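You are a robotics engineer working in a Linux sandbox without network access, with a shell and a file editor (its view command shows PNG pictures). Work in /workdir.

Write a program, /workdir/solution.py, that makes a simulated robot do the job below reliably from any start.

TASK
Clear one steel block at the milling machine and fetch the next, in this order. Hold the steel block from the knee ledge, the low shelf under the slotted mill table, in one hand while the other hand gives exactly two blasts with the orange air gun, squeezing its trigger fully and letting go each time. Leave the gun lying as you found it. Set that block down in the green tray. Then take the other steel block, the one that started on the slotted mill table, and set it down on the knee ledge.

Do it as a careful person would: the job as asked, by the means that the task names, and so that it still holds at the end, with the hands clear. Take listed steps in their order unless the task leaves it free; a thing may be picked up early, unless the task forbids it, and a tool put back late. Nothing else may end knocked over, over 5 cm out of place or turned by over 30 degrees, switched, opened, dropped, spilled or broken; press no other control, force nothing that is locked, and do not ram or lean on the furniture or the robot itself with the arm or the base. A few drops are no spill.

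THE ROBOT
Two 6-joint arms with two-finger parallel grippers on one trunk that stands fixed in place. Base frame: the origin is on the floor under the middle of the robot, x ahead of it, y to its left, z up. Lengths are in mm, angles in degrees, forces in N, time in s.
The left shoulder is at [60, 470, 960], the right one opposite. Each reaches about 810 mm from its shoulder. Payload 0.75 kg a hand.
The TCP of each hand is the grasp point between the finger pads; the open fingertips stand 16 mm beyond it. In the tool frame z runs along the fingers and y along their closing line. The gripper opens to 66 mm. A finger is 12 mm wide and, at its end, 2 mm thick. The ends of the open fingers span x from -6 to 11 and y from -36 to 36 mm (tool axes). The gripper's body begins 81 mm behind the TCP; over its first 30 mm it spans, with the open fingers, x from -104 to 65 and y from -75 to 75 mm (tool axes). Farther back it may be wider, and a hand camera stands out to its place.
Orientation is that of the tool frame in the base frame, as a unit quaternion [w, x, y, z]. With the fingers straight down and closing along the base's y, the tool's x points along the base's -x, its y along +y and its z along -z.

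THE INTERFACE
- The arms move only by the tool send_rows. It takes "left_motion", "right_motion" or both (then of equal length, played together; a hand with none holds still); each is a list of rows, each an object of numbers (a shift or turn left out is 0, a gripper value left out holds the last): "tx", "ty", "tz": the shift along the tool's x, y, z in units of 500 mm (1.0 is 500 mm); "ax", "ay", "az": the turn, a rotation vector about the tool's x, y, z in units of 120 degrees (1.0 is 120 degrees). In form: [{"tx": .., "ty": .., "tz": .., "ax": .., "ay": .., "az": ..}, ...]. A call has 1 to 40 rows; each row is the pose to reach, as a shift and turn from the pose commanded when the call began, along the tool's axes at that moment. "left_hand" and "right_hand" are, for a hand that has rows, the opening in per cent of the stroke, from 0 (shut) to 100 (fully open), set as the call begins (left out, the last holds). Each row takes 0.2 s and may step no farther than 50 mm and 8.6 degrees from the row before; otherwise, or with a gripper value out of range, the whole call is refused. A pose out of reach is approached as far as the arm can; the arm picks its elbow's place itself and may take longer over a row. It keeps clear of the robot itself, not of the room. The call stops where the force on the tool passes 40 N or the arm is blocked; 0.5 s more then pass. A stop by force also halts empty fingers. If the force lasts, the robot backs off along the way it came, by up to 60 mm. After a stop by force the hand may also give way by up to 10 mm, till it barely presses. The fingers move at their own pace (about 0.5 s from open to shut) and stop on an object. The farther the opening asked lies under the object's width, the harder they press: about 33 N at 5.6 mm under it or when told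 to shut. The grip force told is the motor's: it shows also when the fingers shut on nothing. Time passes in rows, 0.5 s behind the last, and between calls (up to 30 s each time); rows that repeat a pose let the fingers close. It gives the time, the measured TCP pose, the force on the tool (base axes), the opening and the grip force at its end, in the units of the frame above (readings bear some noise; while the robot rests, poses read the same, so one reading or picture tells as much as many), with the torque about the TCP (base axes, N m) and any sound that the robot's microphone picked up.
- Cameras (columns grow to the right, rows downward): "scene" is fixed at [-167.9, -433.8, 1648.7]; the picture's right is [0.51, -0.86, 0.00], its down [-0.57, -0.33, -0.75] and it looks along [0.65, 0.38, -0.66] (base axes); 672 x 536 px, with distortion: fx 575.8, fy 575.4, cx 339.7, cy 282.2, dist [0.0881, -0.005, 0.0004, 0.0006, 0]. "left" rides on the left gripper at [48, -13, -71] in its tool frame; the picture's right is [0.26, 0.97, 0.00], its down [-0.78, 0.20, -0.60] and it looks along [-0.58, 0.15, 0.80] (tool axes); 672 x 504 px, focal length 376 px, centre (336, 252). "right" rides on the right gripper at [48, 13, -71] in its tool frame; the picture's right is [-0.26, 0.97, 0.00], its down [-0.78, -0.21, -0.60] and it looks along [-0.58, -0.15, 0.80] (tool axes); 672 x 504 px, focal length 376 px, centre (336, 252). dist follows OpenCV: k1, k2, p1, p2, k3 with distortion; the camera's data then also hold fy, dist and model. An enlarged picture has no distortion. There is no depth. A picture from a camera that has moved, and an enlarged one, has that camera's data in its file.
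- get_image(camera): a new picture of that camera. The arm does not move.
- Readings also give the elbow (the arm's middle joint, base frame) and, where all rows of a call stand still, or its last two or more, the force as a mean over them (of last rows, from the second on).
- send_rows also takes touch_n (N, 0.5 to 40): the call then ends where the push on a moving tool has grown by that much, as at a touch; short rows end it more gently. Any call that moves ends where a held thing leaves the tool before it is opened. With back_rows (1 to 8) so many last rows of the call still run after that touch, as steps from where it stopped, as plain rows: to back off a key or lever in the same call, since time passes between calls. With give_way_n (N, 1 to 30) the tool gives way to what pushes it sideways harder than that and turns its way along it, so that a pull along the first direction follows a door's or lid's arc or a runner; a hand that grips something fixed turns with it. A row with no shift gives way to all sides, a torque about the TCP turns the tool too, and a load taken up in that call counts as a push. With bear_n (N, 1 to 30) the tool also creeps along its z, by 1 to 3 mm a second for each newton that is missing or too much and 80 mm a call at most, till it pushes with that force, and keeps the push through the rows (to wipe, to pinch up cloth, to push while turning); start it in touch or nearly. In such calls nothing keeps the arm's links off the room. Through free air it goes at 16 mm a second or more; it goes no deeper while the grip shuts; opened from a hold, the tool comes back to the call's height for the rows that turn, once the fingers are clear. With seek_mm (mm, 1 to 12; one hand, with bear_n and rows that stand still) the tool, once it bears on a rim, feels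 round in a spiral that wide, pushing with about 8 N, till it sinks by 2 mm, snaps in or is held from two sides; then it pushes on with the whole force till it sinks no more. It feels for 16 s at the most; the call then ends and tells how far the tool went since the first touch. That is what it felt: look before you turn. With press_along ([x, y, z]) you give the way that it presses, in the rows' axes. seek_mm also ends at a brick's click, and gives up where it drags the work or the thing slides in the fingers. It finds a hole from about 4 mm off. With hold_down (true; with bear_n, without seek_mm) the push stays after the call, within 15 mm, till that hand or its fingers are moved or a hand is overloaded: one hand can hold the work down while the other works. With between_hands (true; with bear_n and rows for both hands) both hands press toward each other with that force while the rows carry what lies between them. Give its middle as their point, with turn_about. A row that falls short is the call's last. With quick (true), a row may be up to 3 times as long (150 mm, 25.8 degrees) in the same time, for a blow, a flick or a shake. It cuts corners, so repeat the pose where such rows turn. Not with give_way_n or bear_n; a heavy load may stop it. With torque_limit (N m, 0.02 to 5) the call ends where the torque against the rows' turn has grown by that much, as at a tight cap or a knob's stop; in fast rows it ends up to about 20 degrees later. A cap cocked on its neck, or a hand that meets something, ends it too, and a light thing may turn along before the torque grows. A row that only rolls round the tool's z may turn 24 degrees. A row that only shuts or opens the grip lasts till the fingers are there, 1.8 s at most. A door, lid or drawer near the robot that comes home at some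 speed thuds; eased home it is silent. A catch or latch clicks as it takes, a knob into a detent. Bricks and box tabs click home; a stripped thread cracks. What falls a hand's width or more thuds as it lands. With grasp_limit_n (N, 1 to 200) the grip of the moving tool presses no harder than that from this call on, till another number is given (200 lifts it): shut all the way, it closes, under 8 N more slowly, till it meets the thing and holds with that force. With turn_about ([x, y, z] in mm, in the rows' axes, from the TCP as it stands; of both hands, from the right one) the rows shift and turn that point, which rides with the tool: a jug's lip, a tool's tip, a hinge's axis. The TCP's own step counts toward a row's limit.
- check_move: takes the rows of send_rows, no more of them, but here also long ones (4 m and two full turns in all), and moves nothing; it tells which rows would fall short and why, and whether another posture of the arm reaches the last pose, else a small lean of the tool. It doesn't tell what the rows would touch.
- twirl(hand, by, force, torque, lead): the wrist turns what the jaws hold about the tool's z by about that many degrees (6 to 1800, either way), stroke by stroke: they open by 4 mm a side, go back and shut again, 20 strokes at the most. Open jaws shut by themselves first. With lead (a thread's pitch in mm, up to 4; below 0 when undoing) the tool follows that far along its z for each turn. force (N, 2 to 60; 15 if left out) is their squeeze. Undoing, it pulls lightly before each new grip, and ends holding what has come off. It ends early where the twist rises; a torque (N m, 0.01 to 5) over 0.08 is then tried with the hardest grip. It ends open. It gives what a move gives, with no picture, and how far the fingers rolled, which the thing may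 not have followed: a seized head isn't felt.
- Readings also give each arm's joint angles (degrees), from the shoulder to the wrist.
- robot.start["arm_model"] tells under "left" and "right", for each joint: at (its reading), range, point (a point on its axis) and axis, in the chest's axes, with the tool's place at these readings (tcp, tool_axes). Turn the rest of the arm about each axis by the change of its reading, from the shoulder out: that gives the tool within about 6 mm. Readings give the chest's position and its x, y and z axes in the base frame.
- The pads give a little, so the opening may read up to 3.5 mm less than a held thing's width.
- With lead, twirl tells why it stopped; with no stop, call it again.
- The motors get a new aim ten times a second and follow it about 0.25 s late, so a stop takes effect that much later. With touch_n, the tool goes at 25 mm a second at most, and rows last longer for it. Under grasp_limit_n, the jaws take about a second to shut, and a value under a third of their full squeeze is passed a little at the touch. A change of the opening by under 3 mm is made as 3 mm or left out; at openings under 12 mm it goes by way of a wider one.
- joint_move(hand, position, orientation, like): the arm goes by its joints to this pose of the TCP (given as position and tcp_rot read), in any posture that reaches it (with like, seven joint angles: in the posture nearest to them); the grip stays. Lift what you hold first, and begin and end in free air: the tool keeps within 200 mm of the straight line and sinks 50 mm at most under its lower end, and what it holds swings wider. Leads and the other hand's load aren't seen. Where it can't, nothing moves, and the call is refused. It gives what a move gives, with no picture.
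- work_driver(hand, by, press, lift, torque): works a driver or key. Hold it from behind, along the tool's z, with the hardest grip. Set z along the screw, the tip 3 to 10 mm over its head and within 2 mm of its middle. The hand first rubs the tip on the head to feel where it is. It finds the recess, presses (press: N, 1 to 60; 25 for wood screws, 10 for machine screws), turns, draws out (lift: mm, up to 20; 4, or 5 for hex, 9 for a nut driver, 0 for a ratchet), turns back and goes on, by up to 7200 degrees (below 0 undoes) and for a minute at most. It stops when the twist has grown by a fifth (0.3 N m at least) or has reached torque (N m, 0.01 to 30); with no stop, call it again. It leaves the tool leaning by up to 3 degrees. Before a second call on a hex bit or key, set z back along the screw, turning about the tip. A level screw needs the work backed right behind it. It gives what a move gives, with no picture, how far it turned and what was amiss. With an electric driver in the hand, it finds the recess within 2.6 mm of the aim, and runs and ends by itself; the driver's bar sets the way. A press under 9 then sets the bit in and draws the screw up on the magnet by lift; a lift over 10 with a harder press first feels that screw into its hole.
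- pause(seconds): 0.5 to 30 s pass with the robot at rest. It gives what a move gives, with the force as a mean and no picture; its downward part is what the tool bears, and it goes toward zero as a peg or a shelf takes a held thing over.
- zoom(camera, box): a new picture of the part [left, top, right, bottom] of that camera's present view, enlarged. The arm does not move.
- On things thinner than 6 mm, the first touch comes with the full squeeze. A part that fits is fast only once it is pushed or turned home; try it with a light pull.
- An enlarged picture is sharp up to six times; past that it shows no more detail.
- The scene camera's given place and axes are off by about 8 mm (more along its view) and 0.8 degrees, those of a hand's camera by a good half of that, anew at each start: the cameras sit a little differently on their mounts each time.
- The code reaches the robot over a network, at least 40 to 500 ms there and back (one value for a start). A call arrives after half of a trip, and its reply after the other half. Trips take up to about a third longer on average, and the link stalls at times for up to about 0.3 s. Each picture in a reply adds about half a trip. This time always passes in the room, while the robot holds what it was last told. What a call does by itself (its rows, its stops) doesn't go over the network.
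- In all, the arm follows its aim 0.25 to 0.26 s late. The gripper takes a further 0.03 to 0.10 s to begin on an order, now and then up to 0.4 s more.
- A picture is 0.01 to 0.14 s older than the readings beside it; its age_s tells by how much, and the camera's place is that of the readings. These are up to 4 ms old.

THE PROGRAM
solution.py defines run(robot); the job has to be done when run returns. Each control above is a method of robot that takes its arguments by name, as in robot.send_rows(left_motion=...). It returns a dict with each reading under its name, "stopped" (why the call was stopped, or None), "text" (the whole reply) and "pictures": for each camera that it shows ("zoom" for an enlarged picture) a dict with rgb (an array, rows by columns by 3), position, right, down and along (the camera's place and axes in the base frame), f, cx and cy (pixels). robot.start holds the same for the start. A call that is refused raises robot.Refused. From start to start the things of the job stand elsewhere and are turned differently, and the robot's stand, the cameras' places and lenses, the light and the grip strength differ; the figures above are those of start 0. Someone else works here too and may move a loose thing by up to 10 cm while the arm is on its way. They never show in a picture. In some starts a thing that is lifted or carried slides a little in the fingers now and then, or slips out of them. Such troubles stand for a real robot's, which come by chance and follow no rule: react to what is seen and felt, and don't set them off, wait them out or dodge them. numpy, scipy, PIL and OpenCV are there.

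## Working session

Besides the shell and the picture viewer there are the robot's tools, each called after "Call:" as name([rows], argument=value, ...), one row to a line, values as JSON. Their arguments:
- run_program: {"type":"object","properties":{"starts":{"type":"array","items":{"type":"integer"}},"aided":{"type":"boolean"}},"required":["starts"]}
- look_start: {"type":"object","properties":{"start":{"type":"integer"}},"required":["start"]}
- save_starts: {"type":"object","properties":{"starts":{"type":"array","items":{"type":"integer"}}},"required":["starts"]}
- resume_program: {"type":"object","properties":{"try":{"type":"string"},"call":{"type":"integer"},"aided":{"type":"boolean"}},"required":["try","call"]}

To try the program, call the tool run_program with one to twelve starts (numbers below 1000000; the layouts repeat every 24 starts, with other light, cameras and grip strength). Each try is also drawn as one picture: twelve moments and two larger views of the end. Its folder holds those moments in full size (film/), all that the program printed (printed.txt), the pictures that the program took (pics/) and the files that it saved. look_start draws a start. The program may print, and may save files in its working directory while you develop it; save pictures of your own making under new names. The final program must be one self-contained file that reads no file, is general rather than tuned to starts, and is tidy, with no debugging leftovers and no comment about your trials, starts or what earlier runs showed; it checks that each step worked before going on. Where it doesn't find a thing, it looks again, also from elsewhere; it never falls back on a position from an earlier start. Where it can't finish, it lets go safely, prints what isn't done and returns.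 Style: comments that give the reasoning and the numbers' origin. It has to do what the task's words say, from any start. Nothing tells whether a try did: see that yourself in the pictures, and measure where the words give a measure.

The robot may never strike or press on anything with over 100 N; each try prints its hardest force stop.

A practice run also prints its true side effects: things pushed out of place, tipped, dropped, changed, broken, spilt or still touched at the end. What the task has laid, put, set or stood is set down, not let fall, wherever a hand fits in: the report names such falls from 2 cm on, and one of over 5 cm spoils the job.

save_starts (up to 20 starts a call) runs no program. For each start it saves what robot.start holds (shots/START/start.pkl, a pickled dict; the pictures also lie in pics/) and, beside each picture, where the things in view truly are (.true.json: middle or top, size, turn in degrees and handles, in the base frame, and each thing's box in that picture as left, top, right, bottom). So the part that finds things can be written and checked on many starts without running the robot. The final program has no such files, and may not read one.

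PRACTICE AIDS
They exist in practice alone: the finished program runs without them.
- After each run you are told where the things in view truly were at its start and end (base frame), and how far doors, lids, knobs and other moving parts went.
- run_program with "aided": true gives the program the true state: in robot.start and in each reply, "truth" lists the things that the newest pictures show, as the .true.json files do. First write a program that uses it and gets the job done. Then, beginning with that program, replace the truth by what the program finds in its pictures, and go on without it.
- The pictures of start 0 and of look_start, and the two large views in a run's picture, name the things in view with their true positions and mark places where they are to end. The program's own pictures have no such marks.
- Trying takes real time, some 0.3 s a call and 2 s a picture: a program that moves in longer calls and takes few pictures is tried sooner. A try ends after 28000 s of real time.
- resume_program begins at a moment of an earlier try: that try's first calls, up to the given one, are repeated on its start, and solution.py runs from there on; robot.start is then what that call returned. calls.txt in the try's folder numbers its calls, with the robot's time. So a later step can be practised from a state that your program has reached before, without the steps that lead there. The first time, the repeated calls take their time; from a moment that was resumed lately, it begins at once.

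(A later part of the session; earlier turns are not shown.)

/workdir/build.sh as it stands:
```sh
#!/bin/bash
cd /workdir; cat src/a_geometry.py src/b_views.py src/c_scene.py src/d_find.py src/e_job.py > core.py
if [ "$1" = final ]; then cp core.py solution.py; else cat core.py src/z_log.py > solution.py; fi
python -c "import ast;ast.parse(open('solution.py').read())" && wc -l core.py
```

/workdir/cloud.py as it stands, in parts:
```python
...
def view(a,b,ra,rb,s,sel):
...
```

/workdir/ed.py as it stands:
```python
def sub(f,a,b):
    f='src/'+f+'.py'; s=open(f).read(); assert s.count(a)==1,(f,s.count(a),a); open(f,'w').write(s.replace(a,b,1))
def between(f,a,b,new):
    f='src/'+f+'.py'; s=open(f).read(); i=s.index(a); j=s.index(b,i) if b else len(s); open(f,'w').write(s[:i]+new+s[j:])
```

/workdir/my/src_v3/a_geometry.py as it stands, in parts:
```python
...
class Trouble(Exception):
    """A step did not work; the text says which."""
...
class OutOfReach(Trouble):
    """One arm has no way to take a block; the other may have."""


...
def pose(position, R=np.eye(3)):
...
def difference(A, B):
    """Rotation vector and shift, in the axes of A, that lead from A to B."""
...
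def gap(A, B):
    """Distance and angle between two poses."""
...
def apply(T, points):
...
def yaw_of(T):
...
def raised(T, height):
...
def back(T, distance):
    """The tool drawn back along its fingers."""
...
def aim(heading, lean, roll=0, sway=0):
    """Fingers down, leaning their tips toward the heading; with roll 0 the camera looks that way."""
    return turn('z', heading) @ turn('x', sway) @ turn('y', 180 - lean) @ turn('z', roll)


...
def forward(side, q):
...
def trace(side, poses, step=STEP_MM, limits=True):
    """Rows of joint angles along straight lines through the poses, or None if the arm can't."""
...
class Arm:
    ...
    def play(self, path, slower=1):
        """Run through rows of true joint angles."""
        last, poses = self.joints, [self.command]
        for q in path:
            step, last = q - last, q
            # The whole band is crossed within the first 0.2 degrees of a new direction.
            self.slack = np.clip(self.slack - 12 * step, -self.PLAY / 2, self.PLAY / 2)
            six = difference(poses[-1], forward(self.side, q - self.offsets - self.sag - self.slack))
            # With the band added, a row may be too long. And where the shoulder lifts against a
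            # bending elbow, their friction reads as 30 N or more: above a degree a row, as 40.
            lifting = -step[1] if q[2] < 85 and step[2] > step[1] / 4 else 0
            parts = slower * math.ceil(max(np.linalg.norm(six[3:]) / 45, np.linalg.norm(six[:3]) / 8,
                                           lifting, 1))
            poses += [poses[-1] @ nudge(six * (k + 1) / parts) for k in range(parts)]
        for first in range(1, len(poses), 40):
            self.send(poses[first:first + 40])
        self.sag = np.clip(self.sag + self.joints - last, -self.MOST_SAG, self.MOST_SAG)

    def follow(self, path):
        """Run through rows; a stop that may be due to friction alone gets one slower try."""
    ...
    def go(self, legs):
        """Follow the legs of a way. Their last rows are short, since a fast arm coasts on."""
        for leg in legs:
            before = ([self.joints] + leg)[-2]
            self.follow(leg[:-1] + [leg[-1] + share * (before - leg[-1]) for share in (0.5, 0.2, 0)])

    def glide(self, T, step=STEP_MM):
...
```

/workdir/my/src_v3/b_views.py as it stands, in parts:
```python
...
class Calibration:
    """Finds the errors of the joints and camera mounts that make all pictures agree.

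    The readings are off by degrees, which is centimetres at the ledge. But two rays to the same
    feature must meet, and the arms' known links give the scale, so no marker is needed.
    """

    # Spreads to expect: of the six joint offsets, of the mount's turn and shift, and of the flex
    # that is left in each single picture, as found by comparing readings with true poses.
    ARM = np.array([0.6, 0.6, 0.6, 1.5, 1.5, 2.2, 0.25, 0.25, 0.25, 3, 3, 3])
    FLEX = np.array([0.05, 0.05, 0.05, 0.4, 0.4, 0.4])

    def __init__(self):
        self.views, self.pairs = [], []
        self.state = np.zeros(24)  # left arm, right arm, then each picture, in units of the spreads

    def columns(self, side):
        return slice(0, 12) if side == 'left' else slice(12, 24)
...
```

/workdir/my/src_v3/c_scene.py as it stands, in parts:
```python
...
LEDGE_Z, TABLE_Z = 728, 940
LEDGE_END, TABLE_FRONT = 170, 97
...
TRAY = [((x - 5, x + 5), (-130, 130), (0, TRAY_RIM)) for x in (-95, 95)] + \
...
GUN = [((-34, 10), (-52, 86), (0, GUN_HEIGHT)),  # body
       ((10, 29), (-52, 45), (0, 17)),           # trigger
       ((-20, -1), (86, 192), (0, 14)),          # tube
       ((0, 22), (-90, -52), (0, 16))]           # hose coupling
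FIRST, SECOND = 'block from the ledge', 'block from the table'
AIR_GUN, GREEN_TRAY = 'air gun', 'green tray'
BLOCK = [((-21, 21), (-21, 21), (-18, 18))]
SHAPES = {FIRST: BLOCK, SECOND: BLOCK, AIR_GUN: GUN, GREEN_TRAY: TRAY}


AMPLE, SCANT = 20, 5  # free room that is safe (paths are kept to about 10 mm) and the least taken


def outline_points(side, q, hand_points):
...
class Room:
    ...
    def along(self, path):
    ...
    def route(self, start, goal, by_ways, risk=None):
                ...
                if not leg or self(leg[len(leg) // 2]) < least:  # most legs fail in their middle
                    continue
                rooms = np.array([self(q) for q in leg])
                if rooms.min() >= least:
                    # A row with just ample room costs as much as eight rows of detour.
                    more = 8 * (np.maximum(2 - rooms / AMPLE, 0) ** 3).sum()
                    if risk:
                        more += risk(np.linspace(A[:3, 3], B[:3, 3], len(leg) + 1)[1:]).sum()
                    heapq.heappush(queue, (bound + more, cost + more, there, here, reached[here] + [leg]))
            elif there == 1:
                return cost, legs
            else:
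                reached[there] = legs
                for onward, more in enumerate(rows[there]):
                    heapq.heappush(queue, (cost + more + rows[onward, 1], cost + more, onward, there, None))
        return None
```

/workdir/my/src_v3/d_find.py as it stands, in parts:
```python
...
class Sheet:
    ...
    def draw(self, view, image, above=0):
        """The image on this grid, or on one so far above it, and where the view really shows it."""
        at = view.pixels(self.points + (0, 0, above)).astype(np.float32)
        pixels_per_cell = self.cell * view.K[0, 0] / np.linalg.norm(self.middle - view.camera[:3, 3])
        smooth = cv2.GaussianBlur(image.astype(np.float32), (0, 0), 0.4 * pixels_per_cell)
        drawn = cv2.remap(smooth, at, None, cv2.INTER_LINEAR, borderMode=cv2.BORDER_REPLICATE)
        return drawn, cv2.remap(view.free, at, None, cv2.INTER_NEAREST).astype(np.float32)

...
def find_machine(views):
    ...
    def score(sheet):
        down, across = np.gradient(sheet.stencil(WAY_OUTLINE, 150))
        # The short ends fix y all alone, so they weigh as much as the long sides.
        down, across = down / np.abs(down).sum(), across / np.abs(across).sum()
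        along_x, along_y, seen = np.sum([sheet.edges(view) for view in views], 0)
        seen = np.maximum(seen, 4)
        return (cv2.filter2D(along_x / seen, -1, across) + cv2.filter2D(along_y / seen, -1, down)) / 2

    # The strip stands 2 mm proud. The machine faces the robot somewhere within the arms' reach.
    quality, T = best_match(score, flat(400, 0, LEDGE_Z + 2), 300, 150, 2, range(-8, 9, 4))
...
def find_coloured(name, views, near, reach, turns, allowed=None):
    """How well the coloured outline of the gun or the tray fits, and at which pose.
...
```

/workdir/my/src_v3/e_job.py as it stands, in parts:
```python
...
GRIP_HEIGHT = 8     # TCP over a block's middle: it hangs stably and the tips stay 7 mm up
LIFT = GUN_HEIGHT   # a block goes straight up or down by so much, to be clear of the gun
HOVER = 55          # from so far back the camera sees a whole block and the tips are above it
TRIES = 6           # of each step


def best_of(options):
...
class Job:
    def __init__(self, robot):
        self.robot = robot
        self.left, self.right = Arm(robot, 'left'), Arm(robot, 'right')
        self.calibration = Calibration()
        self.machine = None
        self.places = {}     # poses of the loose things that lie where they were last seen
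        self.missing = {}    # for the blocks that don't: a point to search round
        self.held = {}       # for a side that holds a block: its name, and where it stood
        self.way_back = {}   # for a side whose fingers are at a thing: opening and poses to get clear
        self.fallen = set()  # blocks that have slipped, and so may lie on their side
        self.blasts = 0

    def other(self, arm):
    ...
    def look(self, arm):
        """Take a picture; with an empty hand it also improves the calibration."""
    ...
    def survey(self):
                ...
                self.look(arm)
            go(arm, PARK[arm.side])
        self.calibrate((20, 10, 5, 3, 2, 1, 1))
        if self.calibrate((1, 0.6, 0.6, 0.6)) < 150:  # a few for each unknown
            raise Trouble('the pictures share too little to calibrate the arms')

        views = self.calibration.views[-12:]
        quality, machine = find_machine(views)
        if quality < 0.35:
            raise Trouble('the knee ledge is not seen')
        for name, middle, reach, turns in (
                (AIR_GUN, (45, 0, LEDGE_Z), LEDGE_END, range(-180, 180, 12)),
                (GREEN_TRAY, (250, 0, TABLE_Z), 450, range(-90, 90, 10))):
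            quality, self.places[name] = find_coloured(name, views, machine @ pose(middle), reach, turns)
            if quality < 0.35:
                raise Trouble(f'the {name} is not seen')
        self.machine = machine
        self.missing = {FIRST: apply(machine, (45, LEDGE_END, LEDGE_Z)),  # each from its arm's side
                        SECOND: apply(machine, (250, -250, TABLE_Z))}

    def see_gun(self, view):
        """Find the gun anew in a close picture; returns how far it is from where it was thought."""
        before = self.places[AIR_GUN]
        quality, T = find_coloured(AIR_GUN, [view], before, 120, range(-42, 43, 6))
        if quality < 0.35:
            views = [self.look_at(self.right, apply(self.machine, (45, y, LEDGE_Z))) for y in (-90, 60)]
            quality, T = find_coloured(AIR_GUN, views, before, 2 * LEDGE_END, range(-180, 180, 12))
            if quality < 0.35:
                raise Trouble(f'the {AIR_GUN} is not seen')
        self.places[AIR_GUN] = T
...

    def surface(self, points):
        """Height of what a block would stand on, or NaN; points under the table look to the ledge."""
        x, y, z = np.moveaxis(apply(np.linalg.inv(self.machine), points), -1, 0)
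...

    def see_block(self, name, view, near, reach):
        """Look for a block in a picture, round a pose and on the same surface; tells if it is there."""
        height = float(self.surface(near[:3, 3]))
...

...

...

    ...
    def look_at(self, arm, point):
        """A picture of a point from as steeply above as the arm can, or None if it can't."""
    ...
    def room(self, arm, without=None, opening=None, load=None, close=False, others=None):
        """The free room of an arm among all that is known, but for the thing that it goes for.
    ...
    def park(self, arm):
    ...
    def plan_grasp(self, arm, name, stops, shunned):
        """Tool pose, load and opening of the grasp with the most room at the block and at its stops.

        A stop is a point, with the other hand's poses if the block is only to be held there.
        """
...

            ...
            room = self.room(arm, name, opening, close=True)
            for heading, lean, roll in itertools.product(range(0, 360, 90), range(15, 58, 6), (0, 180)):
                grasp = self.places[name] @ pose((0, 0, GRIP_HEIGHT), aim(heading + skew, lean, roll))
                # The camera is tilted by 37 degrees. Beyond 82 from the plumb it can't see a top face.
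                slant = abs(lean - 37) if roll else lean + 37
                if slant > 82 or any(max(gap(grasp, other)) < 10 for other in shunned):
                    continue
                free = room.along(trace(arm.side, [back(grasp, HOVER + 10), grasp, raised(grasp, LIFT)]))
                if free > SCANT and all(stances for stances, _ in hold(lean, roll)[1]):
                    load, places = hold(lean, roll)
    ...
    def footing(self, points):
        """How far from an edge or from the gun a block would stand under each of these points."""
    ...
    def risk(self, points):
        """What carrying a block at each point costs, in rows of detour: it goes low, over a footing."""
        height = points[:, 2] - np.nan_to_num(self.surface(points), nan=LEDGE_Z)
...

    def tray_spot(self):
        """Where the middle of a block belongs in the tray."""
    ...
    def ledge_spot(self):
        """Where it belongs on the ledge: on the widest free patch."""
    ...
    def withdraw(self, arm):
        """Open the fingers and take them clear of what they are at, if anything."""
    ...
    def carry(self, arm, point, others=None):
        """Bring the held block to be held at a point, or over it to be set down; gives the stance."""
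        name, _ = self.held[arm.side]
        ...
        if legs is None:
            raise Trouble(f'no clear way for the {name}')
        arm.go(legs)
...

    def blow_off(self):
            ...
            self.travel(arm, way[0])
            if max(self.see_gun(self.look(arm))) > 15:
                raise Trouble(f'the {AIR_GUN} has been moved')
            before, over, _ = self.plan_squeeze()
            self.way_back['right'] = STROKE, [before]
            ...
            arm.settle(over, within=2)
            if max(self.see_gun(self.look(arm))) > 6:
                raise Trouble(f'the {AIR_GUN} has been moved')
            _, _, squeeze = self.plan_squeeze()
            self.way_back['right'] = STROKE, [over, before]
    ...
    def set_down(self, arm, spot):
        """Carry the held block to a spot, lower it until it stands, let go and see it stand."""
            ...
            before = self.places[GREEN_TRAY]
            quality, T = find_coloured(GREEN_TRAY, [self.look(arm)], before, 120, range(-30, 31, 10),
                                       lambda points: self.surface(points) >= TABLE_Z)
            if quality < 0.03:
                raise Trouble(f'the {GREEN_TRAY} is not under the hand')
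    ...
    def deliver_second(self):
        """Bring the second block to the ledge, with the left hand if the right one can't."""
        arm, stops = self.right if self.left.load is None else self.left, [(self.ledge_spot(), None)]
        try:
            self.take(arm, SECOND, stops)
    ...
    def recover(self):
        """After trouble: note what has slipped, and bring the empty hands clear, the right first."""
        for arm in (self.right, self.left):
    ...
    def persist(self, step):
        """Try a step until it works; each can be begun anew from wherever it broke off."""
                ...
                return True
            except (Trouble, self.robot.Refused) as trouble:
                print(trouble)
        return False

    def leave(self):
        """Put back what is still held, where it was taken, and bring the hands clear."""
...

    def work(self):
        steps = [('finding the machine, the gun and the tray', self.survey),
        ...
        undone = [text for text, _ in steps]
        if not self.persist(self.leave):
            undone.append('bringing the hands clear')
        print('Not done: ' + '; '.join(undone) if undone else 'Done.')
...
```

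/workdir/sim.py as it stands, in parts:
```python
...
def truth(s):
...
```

```bash
cd /workdir && python - <<'E'
from ed import *
# ---- geometry / arm / calibration
sub('a_geometry','''    """One arm has no way to take a block; the other may have."""''',
 '''    """An arm has no clear way to take a block, or to bring it to a place."""''')
sub('a_geometry','''    """Fingers down, leaning their tips toward the heading; with roll 0 the camera looks that way."""''',
 '''    """Fingers down, their tips leaning toward the heading; at roll 0 the camera looks that way."""''')
sub('a_geometry','''            six = difference(poses[-1], forward(self.side, q - self.offsets - self.sag - self.slack))
''','''            command = forward(self.side, q - self.offsets - self.sag - self.slack)
            six = difference(poses[-1], command)
''')
sub('a_geometry','''            parts = slower * math.ceil(max(np.linalg.norm(six[3:]) / 45, np.linalg.norm(six[:3]) / 8,
                                           lifting, 1))
''','''            mm, deg = gap(poses[-1], command)
            parts = slower * math.ceil(max(mm / 45, deg / 8, lifting, 1))
''')
sub('a_geometry','''            before = ([self.joints] + leg)[-2]
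            self.follow(leg[:-1] + [leg[-1] + share * (before - leg[-1]) for share in (0.5, 0.2, 0)])
''','''            *_, before, end = [self.joints] + leg
            self.follow(leg[:-1] + [end + share * (before - end) for share in (0.5, 0.2, 0)])
''')
sub('b_views','''    # Spreads to expect: of the six joint offsets, of the mount's turn and shift, and of the flex
    # that is left in each single picture, as found by comparing readings with true poses.
''','''    # Spreads to expect. The six joint offsets add up to the 2 to 6 degrees by which a hand may be
    # off, and the mount's turn and shift to the 0.4 degrees and 5 mm given for a hand camera.
    # The flex is what changes from picture to picture: about a third of a pixel.
''')
# ---- room
sub('c_scene','''                    heapq.heappush(queue, (bound + more, cost + more, there, here, reached[here] + [leg]))
''','''                    legs = reached[here] + [leg]
                    heapq.heappush(queue, (bound + more, cost + more, there, here, legs))
''')
sub('c_scene','''                for onward, more in enumerate(rows[there]):
                    heapq.heappush(queue, (cost + more + rows[onward, 1], cost + more, onward, there, None))
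''','''                for onward, total in enumerate(cost + rows[there]):
                    heapq.heappush(queue, (total + rows[onward, 1], total, onward, there, None))
''')
sub('c_scene','''SHAPES = {FIRST: BLOCK, SECOND: BLOCK, AIR_GUN: GUN, GREEN_TRAY: TRAY}


AMPLE''','''SHAPES = {FIRST: BLOCK, SECOND: BLOCK, AIR_GUN: GUN, GREEN_TRAY: TRAY}


# ---------------------------------------------------------------------------------- clear ways

AMPLE''')
# ---- finding
sub('d_find','''        pixels_per_cell = self.cell * view.K[0, 0] / np.linalg.norm(self.middle - view.camera[:3, 3])
''','''        distance = np.linalg.norm(self.middle - view.camera[:3, 3])
        pixels_per_cell = self.cell * view.K[0, 0] / distance
''')
sub('d_find','''        return (cv2.filter2D(along_x / seen, -1, across) + cv2.filter2D(along_y / seen, -1, down)) / 2
''','''        return (cv2.filter2D(along_x / seen, -1, across)
                + cv2.filter2D(along_y / seen, -1, down)) / 2
''')
# ---- job
sub('e_job','''        self.way_back = {}   # for a side whose fingers are at a thing: opening and poses to get clear
''','''        self.way_back = {}   # for a side whose fingers are at a thing: opening and poses to leave
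''')
sub('e_job','''            quality, self.places[name] = find_coloured(name, views, machine @ pose(middle), reach, turns)
            if quality < 0.35:
                raise Trouble(f'the {name} is not seen')
''','''            quality, T = find_coloured(name, views, machine @ pose(middle), reach, turns)
            if quality < FOUND:
                raise Trouble(f'the {name} is not seen')
            self.places[name] = T
''')
sub('e_job','''        if quality < 0.35:
            raise Trouble('the knee ledge is not seen')''','''        if quality < FOUND:
            raise Trouble('the knee ledge is not seen')''')
sub('e_job','''TRIES = 6           # of each step
''','''TRIES = 6           # of each step
FOUND = 0.35        # least score of an outline: half of what a thing in plain view gets
''')
sub('e_job','''        if quality < 0.35:
            views = [self.look_at(self.right, apply(self.machine, (45, y, LEDGE_Z))) for y in (-90, 60)]
            quality, T = find_coloured(AIR_GUN, views, before, 2 * LEDGE_END, range(-180, 180, 12))
            if quality < 0.35:
                raise Trouble(f'the {AIR_GUN} is not seen')
''','''        if quality < FOUND:
            self.withdraw(self.right)
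            ends = apply(self.machine, [(45, y, LEDGE_Z) for y in (-90, 60)])
            views = [view, *filter(None, (self.look_at(self.right, end) for end in ends))]
            quality, T = find_coloured(AIR_GUN, views, before, 2 * LEDGE_END, range(-180, 180, 12))
            if quality < FOUND:
                raise Trouble(f'the {AIR_GUN} is not seen')
''')
sub('e_job','''        """Height of what a block would stand on, or NaN; points under the table look to the ledge."""''',
 '''        """Height of what a block would stand on at each point, or NaN where it would fall."""''')
sub('e_job','''        """Look for a block in a picture, round a pose and on the same surface; tells if it is there."""''',
 '''        """Look for a block round a pose, on the same surface; tells whether it is there."""''')
sub('e_job','''        """Tool pose, load and opening of the grasp with the most room at the block and at its stops.
''','''        """Tool pose, load and opening of the grasp with the most room, there and at the stops.
''')
sub('e_job','''            for heading, lean, roll in itertools.product(range(0, 360, 90), range(15, 58, 6), (0, 180)):
                grasp = self.places[name] @ pose((0, 0, GRIP_HEIGHT), aim(heading + skew, lean, roll))
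                # The camera is tilted by 37 degrees. Beyond 82 from the plumb it can't see a top face.
''','''            headings = range(skew, skew + 360, 90)
            for heading, lean, roll in itertools.product(headings, range(15, 58, 6), (0, 180)):
                grasp = self.places[name] @ pose((0, 0, GRIP_HEIGHT), aim(heading, lean, roll))
                # The camera is tilted by 37 degrees; beyond 82 from the plumb it sees no top face.
''')
sub('e_job','''                free = room.along(trace(arm.side, [back(grasp, HOVER + 10), grasp, raised(grasp, LIFT)]))
''','''                way = [back(grasp, HOVER + 10), grasp, raised(grasp, LIFT)]
                free = room.along(trace(arm.side, way))
''')
sub('e_job','''        """What carrying a block at each point costs, in rows of detour: it goes low, over a footing."""''',
 '''        """Rows of detour worth taking to avoid each point: a load goes low and over a footing."""''')
sub('e_job','''        """Bring the held block to be held at a point, or over it to be set down; gives the stance."""''',
 '''        """Bring the block to be held at a point, or over it to be set down; gives the stance."""''')
sub('e_job','''            raise Trouble(f'no clear way for the {name}')''','''            raise OutOfReach(f'no clear way for the {name}')''')
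sub('e_job','''            quality, T = find_coloured(GREEN_TRAY, [self.look(arm)], before, 120, range(-30, 31, 10),
                                       lambda points: self.surface(points) >= TABLE_Z)
''','''            view = self.look(arm)
            quality, T = find_coloured(GREEN_TRAY, [view], before, 120, range(-30, 31, 10),
                                       lambda points: self.surface(points) >= TABLE_Z)
''')
sub('e_job','''        arm, stops = self.right if self.left.load is None else self.left, [(self.ledge_spot(), None)]
''','''        arm = self.right if self.left.load is None else self.left
        stops = [(self.ledge_spot(), None)]
''')
sub('e_job','''        """After trouble: note what has slipped, and bring the empty hands clear, the right first."""''',
 '''        """After trouble: note what has slipped, and bring the empty hands clear."""''')
sub('e_job','''            except (Trouble, self.robot.Refused) as trouble:
''','''            except Exception as trouble:  # whatever it is, the hands must end safely
''')
between('e_job','    def leave(self):','    def work(self):','''    def put_back(self, arm):
        """Set a held block down where it was taken, or else wherever there is room."""
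        for spot in (self.held[arm.side][1], self.ledge_spot(), self.tray_spot()):
            try:
                return self.set_down(arm, spot)
            except OutOfReach as trouble:
                print(trouble)
        raise Trouble(f'the {arm.side} hand has nowhere to let go')

    def leave(self):
        """End with the hands empty and clear."""
        for arm in (self.right, self.left):
            if arm.load is not None:
                self.put_back(arm)
            if self.machine is not None:
                self.park(arm)

''')
E
awk 'length>100{print FILENAME": "FNR": "length}' src/[a-e]_*.py; cat my/sim2_a.txt
```

```text
0 [(64, 133, 66), (316, -216, 49)] ok 419 10 cpu 79 q3 62 bad [2, 5] l-24/45F r34/39Fs set [0, 70] []
```

```bash
cd /workdir && python - <<'E'
from ed import *
between('e_job','    def see_gun(self, view):','    def surface(self, points):','''    def see_gun(self, leeway):
        """Find the gun anew from close by; it may be off its known pose by so many mm and degrees."""
        before, views = self.places[AIR_GUN], [self.look(self.right)]
        quality, T = find_coloured(AIR_GUN, views, before, 120, range(-42, 43, 6))
        expected = quality >= FOUND and max(gap(before, T)) <= leeway
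        if quality < FOUND:
            self.withdraw(self.right)
            ends = apply(self.machine, [(45, y, LEDGE_Z) for y in (-90, 60)])
            views += filter(None, (self.look_at(self.right, end) for end in ends))
            quality, T = find_coloured(AIR_GUN, views, before, 2 * LEDGE_END, range(-180, 180, 12))
            if quality < FOUND:
                raise Trouble(f'the {AIR_GUN} is not seen')
        self.places[AIR_GUN] = T
        if not expected:
            raise Trouble(f'the {AIR_GUN} is not where it was thought to be')

''')
sub('e_job','''            if max(self.see_gun(self.look(arm))) > 15:
                raise Trouble(f'the {AIR_GUN} has been moved')
''','''            self.see_gun(leeway=15)  # within that, the left hand can stay where it is
''')
sub('e_job','''            if max(self.see_gun(self.look(arm))) > 6:
                raise Trouble(f'the {AIR_GUN} has been moved')
''','''            self.see_gun(leeway=6)  # the open fingers have 8 mm a side
            if self.gun_as_found is None:
                self.gun_as_found = self.places[AIR_GUN]
''')
sub('e_job','''        self.see_gun(self.look(arm))
''','''        self.see_gun(leeway=GUN_LEEWAY)
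''')
sub('e_job','''        self.blasts = 0
''','''        self.blasts, self.gun_as_found = 0, None
''')
sub('e_job','''TRIES = 6           # of each step
''','''GUN_LEEWAY = 25     # mm and degrees by which the gun still lies as found; the task allows more
TRIES = 6           # of each step
''')
sub('e_job','''        if not self.persist(self.leave):
''','''        if self.blasts and max(gap(self.gun_as_found, self.places[AIR_GUN])) > GUN_LEEWAY:
            undone.append(f'leaving the {AIR_GUN} as it was found')
        if not self.persist(self.leave):
''')
sub('e_job','''it may be off its known pose by so many mm and degrees."""''','''it may be so many mm and degrees off its known pose."""''')
E
awk 'length>100{print FILENAME": "FNR": "length}' src/[a-e]_*.py; grep -n "def blow_off" -A42 src/e_job.py; cat my/sim2_a.txt
```

```text
439:    def blow_off(self):
440-        """Hold the first block while the right hand gives the blasts that are still due."""
441-        arm = self.right
442-        if self.blasts < 2:
443-            way = self.plan_squeeze()
444-            self.take_first((self.before_nozzle(), way))
445-            self.left.settle(self.carry(self.left, self.before_nozzle(), way), within=3)
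446-            self.travel(arm, way[0])
447-            self.see_gun(leeway=15)  # within that, the left hand can stay where it is
448-            before, over, _ = self.plan_squeeze()
449-            self.way_back['right'] = STROKE, [before]
450-            arm.settle(before, within=3)
451-            arm.settle(over, within=2)
452-            self.see_gun(leeway=6)  # the open fingers have 8 mm a side
453-            if self.gun_as_found is None:
454-                self.gun_as_found = self.places[AIR_GUN]
455-            _, _, squeeze = self.plan_squeeze()
456-            self.way_back['right'] = STROKE, [over, before]
457-            arm.settle(squeeze, step=5)
458-        while self.blasts < 2:
459-            self.check_hold(self.left)
460-            try:
461-                arm.grip(0)
462-            finally:
463-                # Handle and trigger span 50 mm, and 38 with the trigger home; the handle alone 28.
464-                squeezed = 33 < arm.opening < 41
465-                self.blasts += squeezed
466-            arm.grip(STROKE)
467-            if not squeezed:
468-                raise Trouble('the trigger was not squeezed home')
469-            if arm.opening < STROKE - 5:
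470-                raise Trouble('the trigger was not let go')
471-        self.withdraw(arm)
472-        self.see_gun(leeway=GUN_LEEWAY)
473-
474-    def set_down(self, arm, spot):
475-        """Carry the held block to a spot, lower it until it stands, let go and see it stand."""
476-        name, _ = self.held[arm.side]
477-        end = self.carry(arm, spot)
478-        if self.surface(spot) == TABLE_Z + TRAY_FLOOR:
479-            # So close by, a tenth of the tray shows; it scores about that much.
480-            before = self.places[GREEN_TRAY]
481-            view = self.look(arm)
0 [(64, 133, 66), (316, -216, 49)] ok 419 10 cpu 79 q3 62 bad [2, 5] l-24/45F r34/39Fs set [0, 70] []
1 [(32, 144, 36), (257, -152, 56)] ok 403 10 cpu 115 q3 60 bad [3, 5] l-39/33Fs r56/39F set [-20, 70] []
2 [(79, 115, 9), (349, -200, 61)] FAIL 328 9 cpu 43 q3 69 bad [5, 0] l9/45F set [0] ['the right hand has no clear grasp for the blo', 'the left hand has no clear grasp for the bloc']
```

```bash
cd /workdir && ./build.sh final && cat summ.py && OMP_NUM_THREADS=1 python - <<'E'
from sim import *
for s in range(24):
    W=truth(s); M=np.linalg.inv(W['M'])
    print(s,W['M'][:2,3],[(*apply(M,W[n][:3,3])[:2].round().astype(int).tolist(),round((yaw_of(W[n])+45)%90-45)) for n in (FIRST,SECOND)])
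E
```

```text
1307 core.py
from lg import *
import glob
def summary(run):
    L=getlog(run); C=L['calls']; M=L['machine']; Mi=np.linalg.inv(M)
    bl=' '.join(f"{q:.2f}"+(f"@{p[0]:.0f},{p[1]:.0f}" if q>.56 else '') for n,c,name,q,T,_ in L['ev'] if n=='find_block' for p in [apply(Mi,T[:3,3])])
    col=[(name[0],q) for n,c,name,q,T,_ in L['ev'] if n!='find_block' and name]
    gun=min(q for n,q in col if n=='a'); tray=[round(q,2) for n,q in col if n=='g']
    w=[r['right_gripper_width'] for n,k,r in C if k.get('right_hand')==0][:2]
    clicks=sum('click' in r.get('text','') for n,k,r in C); thuds=sum('thud' in r.get('text','') for n,k,r in C)
    # height of release against height of grasp, over the surface
    hs=[]
    for h in ('left','right'):
        held=None; 
        for i,(n,k,r) in enumerate(C):
            if h+'_hand' in k:
                z=r[h+'_position'][2]
                if k[h+'_hand']==0 and r[h+'_gripper_width']>40.5: held=z
                elif k[h+'_hand']>0 and held: hs.append(round(z-held-(216 if h=='left' else -212))); held=None
    return f"{run[9:]} m{L['ev'][0][3]:.2f} g{gun:.2f} t{tray} w{w} c{clicks}/{thuds} dz{hs} | {bl}"
if __name__=='__main__':
    for p in sys.argv[1:]:
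        for run in sorted(glob.glob(f'runs/{p}*')): print(summary(run[5:]))
0 [350. -74.] [(42, 139, 14), (286, -300, 13)]
1 [ 350. -174.] [(63, 145, -13), (283, -139, 5)]
2 [350. -74.] [(75, 143, -31), (335, -290, 15)]
3 [ 350. -124.] [(42, 139, 14), (243, -198, 8)]
4 [350. -74.] [(93, 152, -5), (207, -209, 3)]
5 [350. -74.] [(56, 145, -16), (205, -316, 2)]
6 [350. -74.] [(28, 146, -21), (206, -164, 9)]
7 [ 350. -174.] [(35, 149, 16), (273, -159, 35)]
8 [ 400. -124.] [(67, 144, -2), (217, -204, -43)]
9 [350. -74.] [(52, 153, -3), (275, -233, -31)]
10 [350. -74.] [(74, 145, -25), (155, -188, -30)]
11 [350. -74.] [(42, 139, 14), (275, -317, 7)]
12 [350. -74.] [(36, 146, -1), (155, -233, -38)]
13 [350. -74.] [(61, 138, 5), (156, -201, 44)]
14 [ 400. -124.] [(25, 149, 4), (150, -282, 14)]
15 [350. -74.] [(38, 146, 26), (210, -225, -37)]
16 [350. -74.] [(72, 150, 10), (311, -210, -15)]
17 [350. -74.] [(56, 143, -23), (211, -182, 19)]
18 [350. -74.] [(50, 145, 17), (343, -250, -19)]
19 [350. -74.] [(69, 138, 6), (283, -303, -9)]
20 [350. -74.] [(68, 147, 14), (284, -265, 10)]
21 [350. -74.] [(42, 139, 14), (217, -162, -18)]
22 [350. -74.] [(65, 147, 11), (218, -176, -45)]
23 [350. -74.] [(73, 147, 37), (208, -335, -9)]
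```

```bash
cd /workdir && OMP_NUM_THREADS=1 python summ.py 016 017 2>&1 | cut -c1-230; cat my/sim2_a.txt
```

```text
120 m0.75 g0.68 t[0.86, 0.07] w[37.2, 37.6] c2/0 dz[-181, -3, 5] | 0.88@45,138 0.88@44,137 0.89@49,142 0.88@48,142 0.85@216,279 0.71@285,-305 0.89@285,-305 0.86@50,136
122 m0.66 g0.56 t[0.84, 0.08] w[36.4, 36.9] c2/0 dz[2, 8] | 0.82@75,144 0.72@74,144 0.79@216,281 0.57@333,-291 0.81@333,-292 0.81@48,138
124 m0.66 g0.56 t[0.81, 0.12] w[36.6, 37.4] c2/0 dz[0, 0] | 0.86@90,152 0.74@90,153 0.81@211,283 0.84@205,-207 0.88@205,-207 0.86@41,137
127 m0.71 g0.49 t[0.8, 0.09] w[36.6, 37.0] c2/0 dz[2, 6] | 0.89@35,148 0.90@36,148 0.86@208,277 0.86@275,-162 0.87@275,-162 0.81@48,141
131 m0.71 g0.57 t[0.85, 0.09] w[37.3, 37.4] c2/0 dz[10, 0] | 0.88@44,140 0.89@43,141 0.87@216,279 0.61@275,-315 0.32 0.87@199,-281 0.90@199,-281 0.85@56,142
137 m0.69 g0.52 t[0.81, 0.14] w[37.0, 37.2] c2/0 dz[1, 6] | 0.88@59,141 0.63@60,141 0.83@216,279 0.81@210,-188 0.88@209,-188 0.89@45,131
138 m0.73 g0.55 t[0.82, 0.08] w[37.0, 37.4] c2/0 dz[1, -3] | 0.87@50,145 0.85@50,145 0.86@218,278 0.39 0.72@343,-250 0.85@343,-250 0.82@46,139
143 m0.63 g0.57 t[0.85, 0.12] w[37.4, 37.8] c2/0 dz[0, 2] | 0.87@73,148 0.72@72,150 0.80@213,280 0.39 0.88@211,-337 0.88@210,-337 0.82@50,137
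200 m0.69 g0.57 t[0.83, 0.09] w[36.8, 37.3] c2/0 dz[-4, 0] | 0.86@67,143 0.86@67,143 0.86@217,279 0.86@215,-207 0.88@215,-207 0.86@48,136
201 m0.63 g0.64 t[0.81, 0.11] w[36.1, 36.3] c2/0 dz[4, 4] | 0.87@51,152 0.37 0.88@29,134 0.80@27,135 0.77@210,271 0.82@282,-228 0.67@283,-224 0.79@53,133
202 m0.68 g0.54 t[0.81, 0.13] w[36.9, 37.3] c2/0 dz[6, 3] | 0.83@73,145 0.73@72,142 0.79@216,278 0.40 0.39 0.86@155,-188 0.87@155,-188 0.86@47,139
203 m0.73 g0.68 t[0.84, 0.07] w[37.1, 37.6] c2/0 dz[9, 3] | 0.89@40,140 0.87@40,140 0.86@216,279 0.59@274,-316 0.87@274,-316 0.86@53,137
204 m0.74 g0.55 t[0.83, 0.07] w[36.5, 36.8] c2/0 dz[4, -1] | 0.89@35,145 0.89@35,146 0.83@217,278 0.86@153,-234 0.87@152,-234 0.84@47,140
205 m0.69 g0.59 t[0.83, 0.09] w[36.9, 37.6] c2/0 dz[-1, -2] | 0.88@63,136 0.82@64,136 0.86@218,279 0.38 0.41 0.86@154,-203 0.33 0.86@187,-291 0.87@187,-291 0.87@45,138
206 m0.76 g0.57 t[0.82, 0.1] w[37.2, 37.6] c2/0 dz[9, 8] | 0.88@24,150 0.88@22,150 0.84@212,278 0.60@148,-282 0.90@149,-282 0.84@46,139
207 m0.74 g0.59 t[0.84, 0.1] w[37.2, 37.4] c2/0 dz[-1, 0] | 0.89@39,145 0.87@38,145 0.84@218,277 0.86@210,-226 0.87@210,-226 0.86@47,138
208 m0.71 g0.52 t[0.82, 0.08] w[37.0, 37.4] c2/0 dz[1, 1] | 0.88@72,150 0.83@72,150 0.85@215,280 0.85@310,-212 0.84@309,-212 0.76@54,139
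209 m0.69 g0.60 t[0.81, 0.12] w[36.8, 37.0] c2/0 dz[-2, 3] | 0.88@55,141 0.79@57,142 0.84@214,279 0.84@212,-184 0.35 0.83@198,-134 0.87@198,-134 0.84@36,137
210 m0.72 g0.61 t[0.84, 0.11] w[37.1, 37.4] c2/0 dz[2, -3] | 0.87@51,146 0.84@51,145 0.87@216,278 0.38 0.71@343,-250 0.87@343,-251 0.84@34,136
211 m0.60 g0.50 t[0.82, 0.08] w[36.8, 37.1] c2/0 dz[1, -5] | 0.86@73,136 0.82@73,135 0.67@213,275 0.86@283,-306 0.87@283,-306 0.77@37,136
0 [(64, 133, 66), (316, -216, 49)] ok 419 10 cpu 79 q3 62 bad [2, 5] l-24/45F r34/39Fs set [0, 70] []
1 [(32, 144, 36), (257, -152, 56)] ok 403 10 cpu 115 q3 60 bad [3, 5] l-39/33Fs r56/39F set [-20, 70] []
2 [(79, 115, 9), (349, -200, 61)] FAIL 328 9 cpu 43 q3 69 bad [5, 0] l9/45F set [0] ['the right hand has no clear grasp for the blo', 'the left hand has no clear grasp for the bloc']
```

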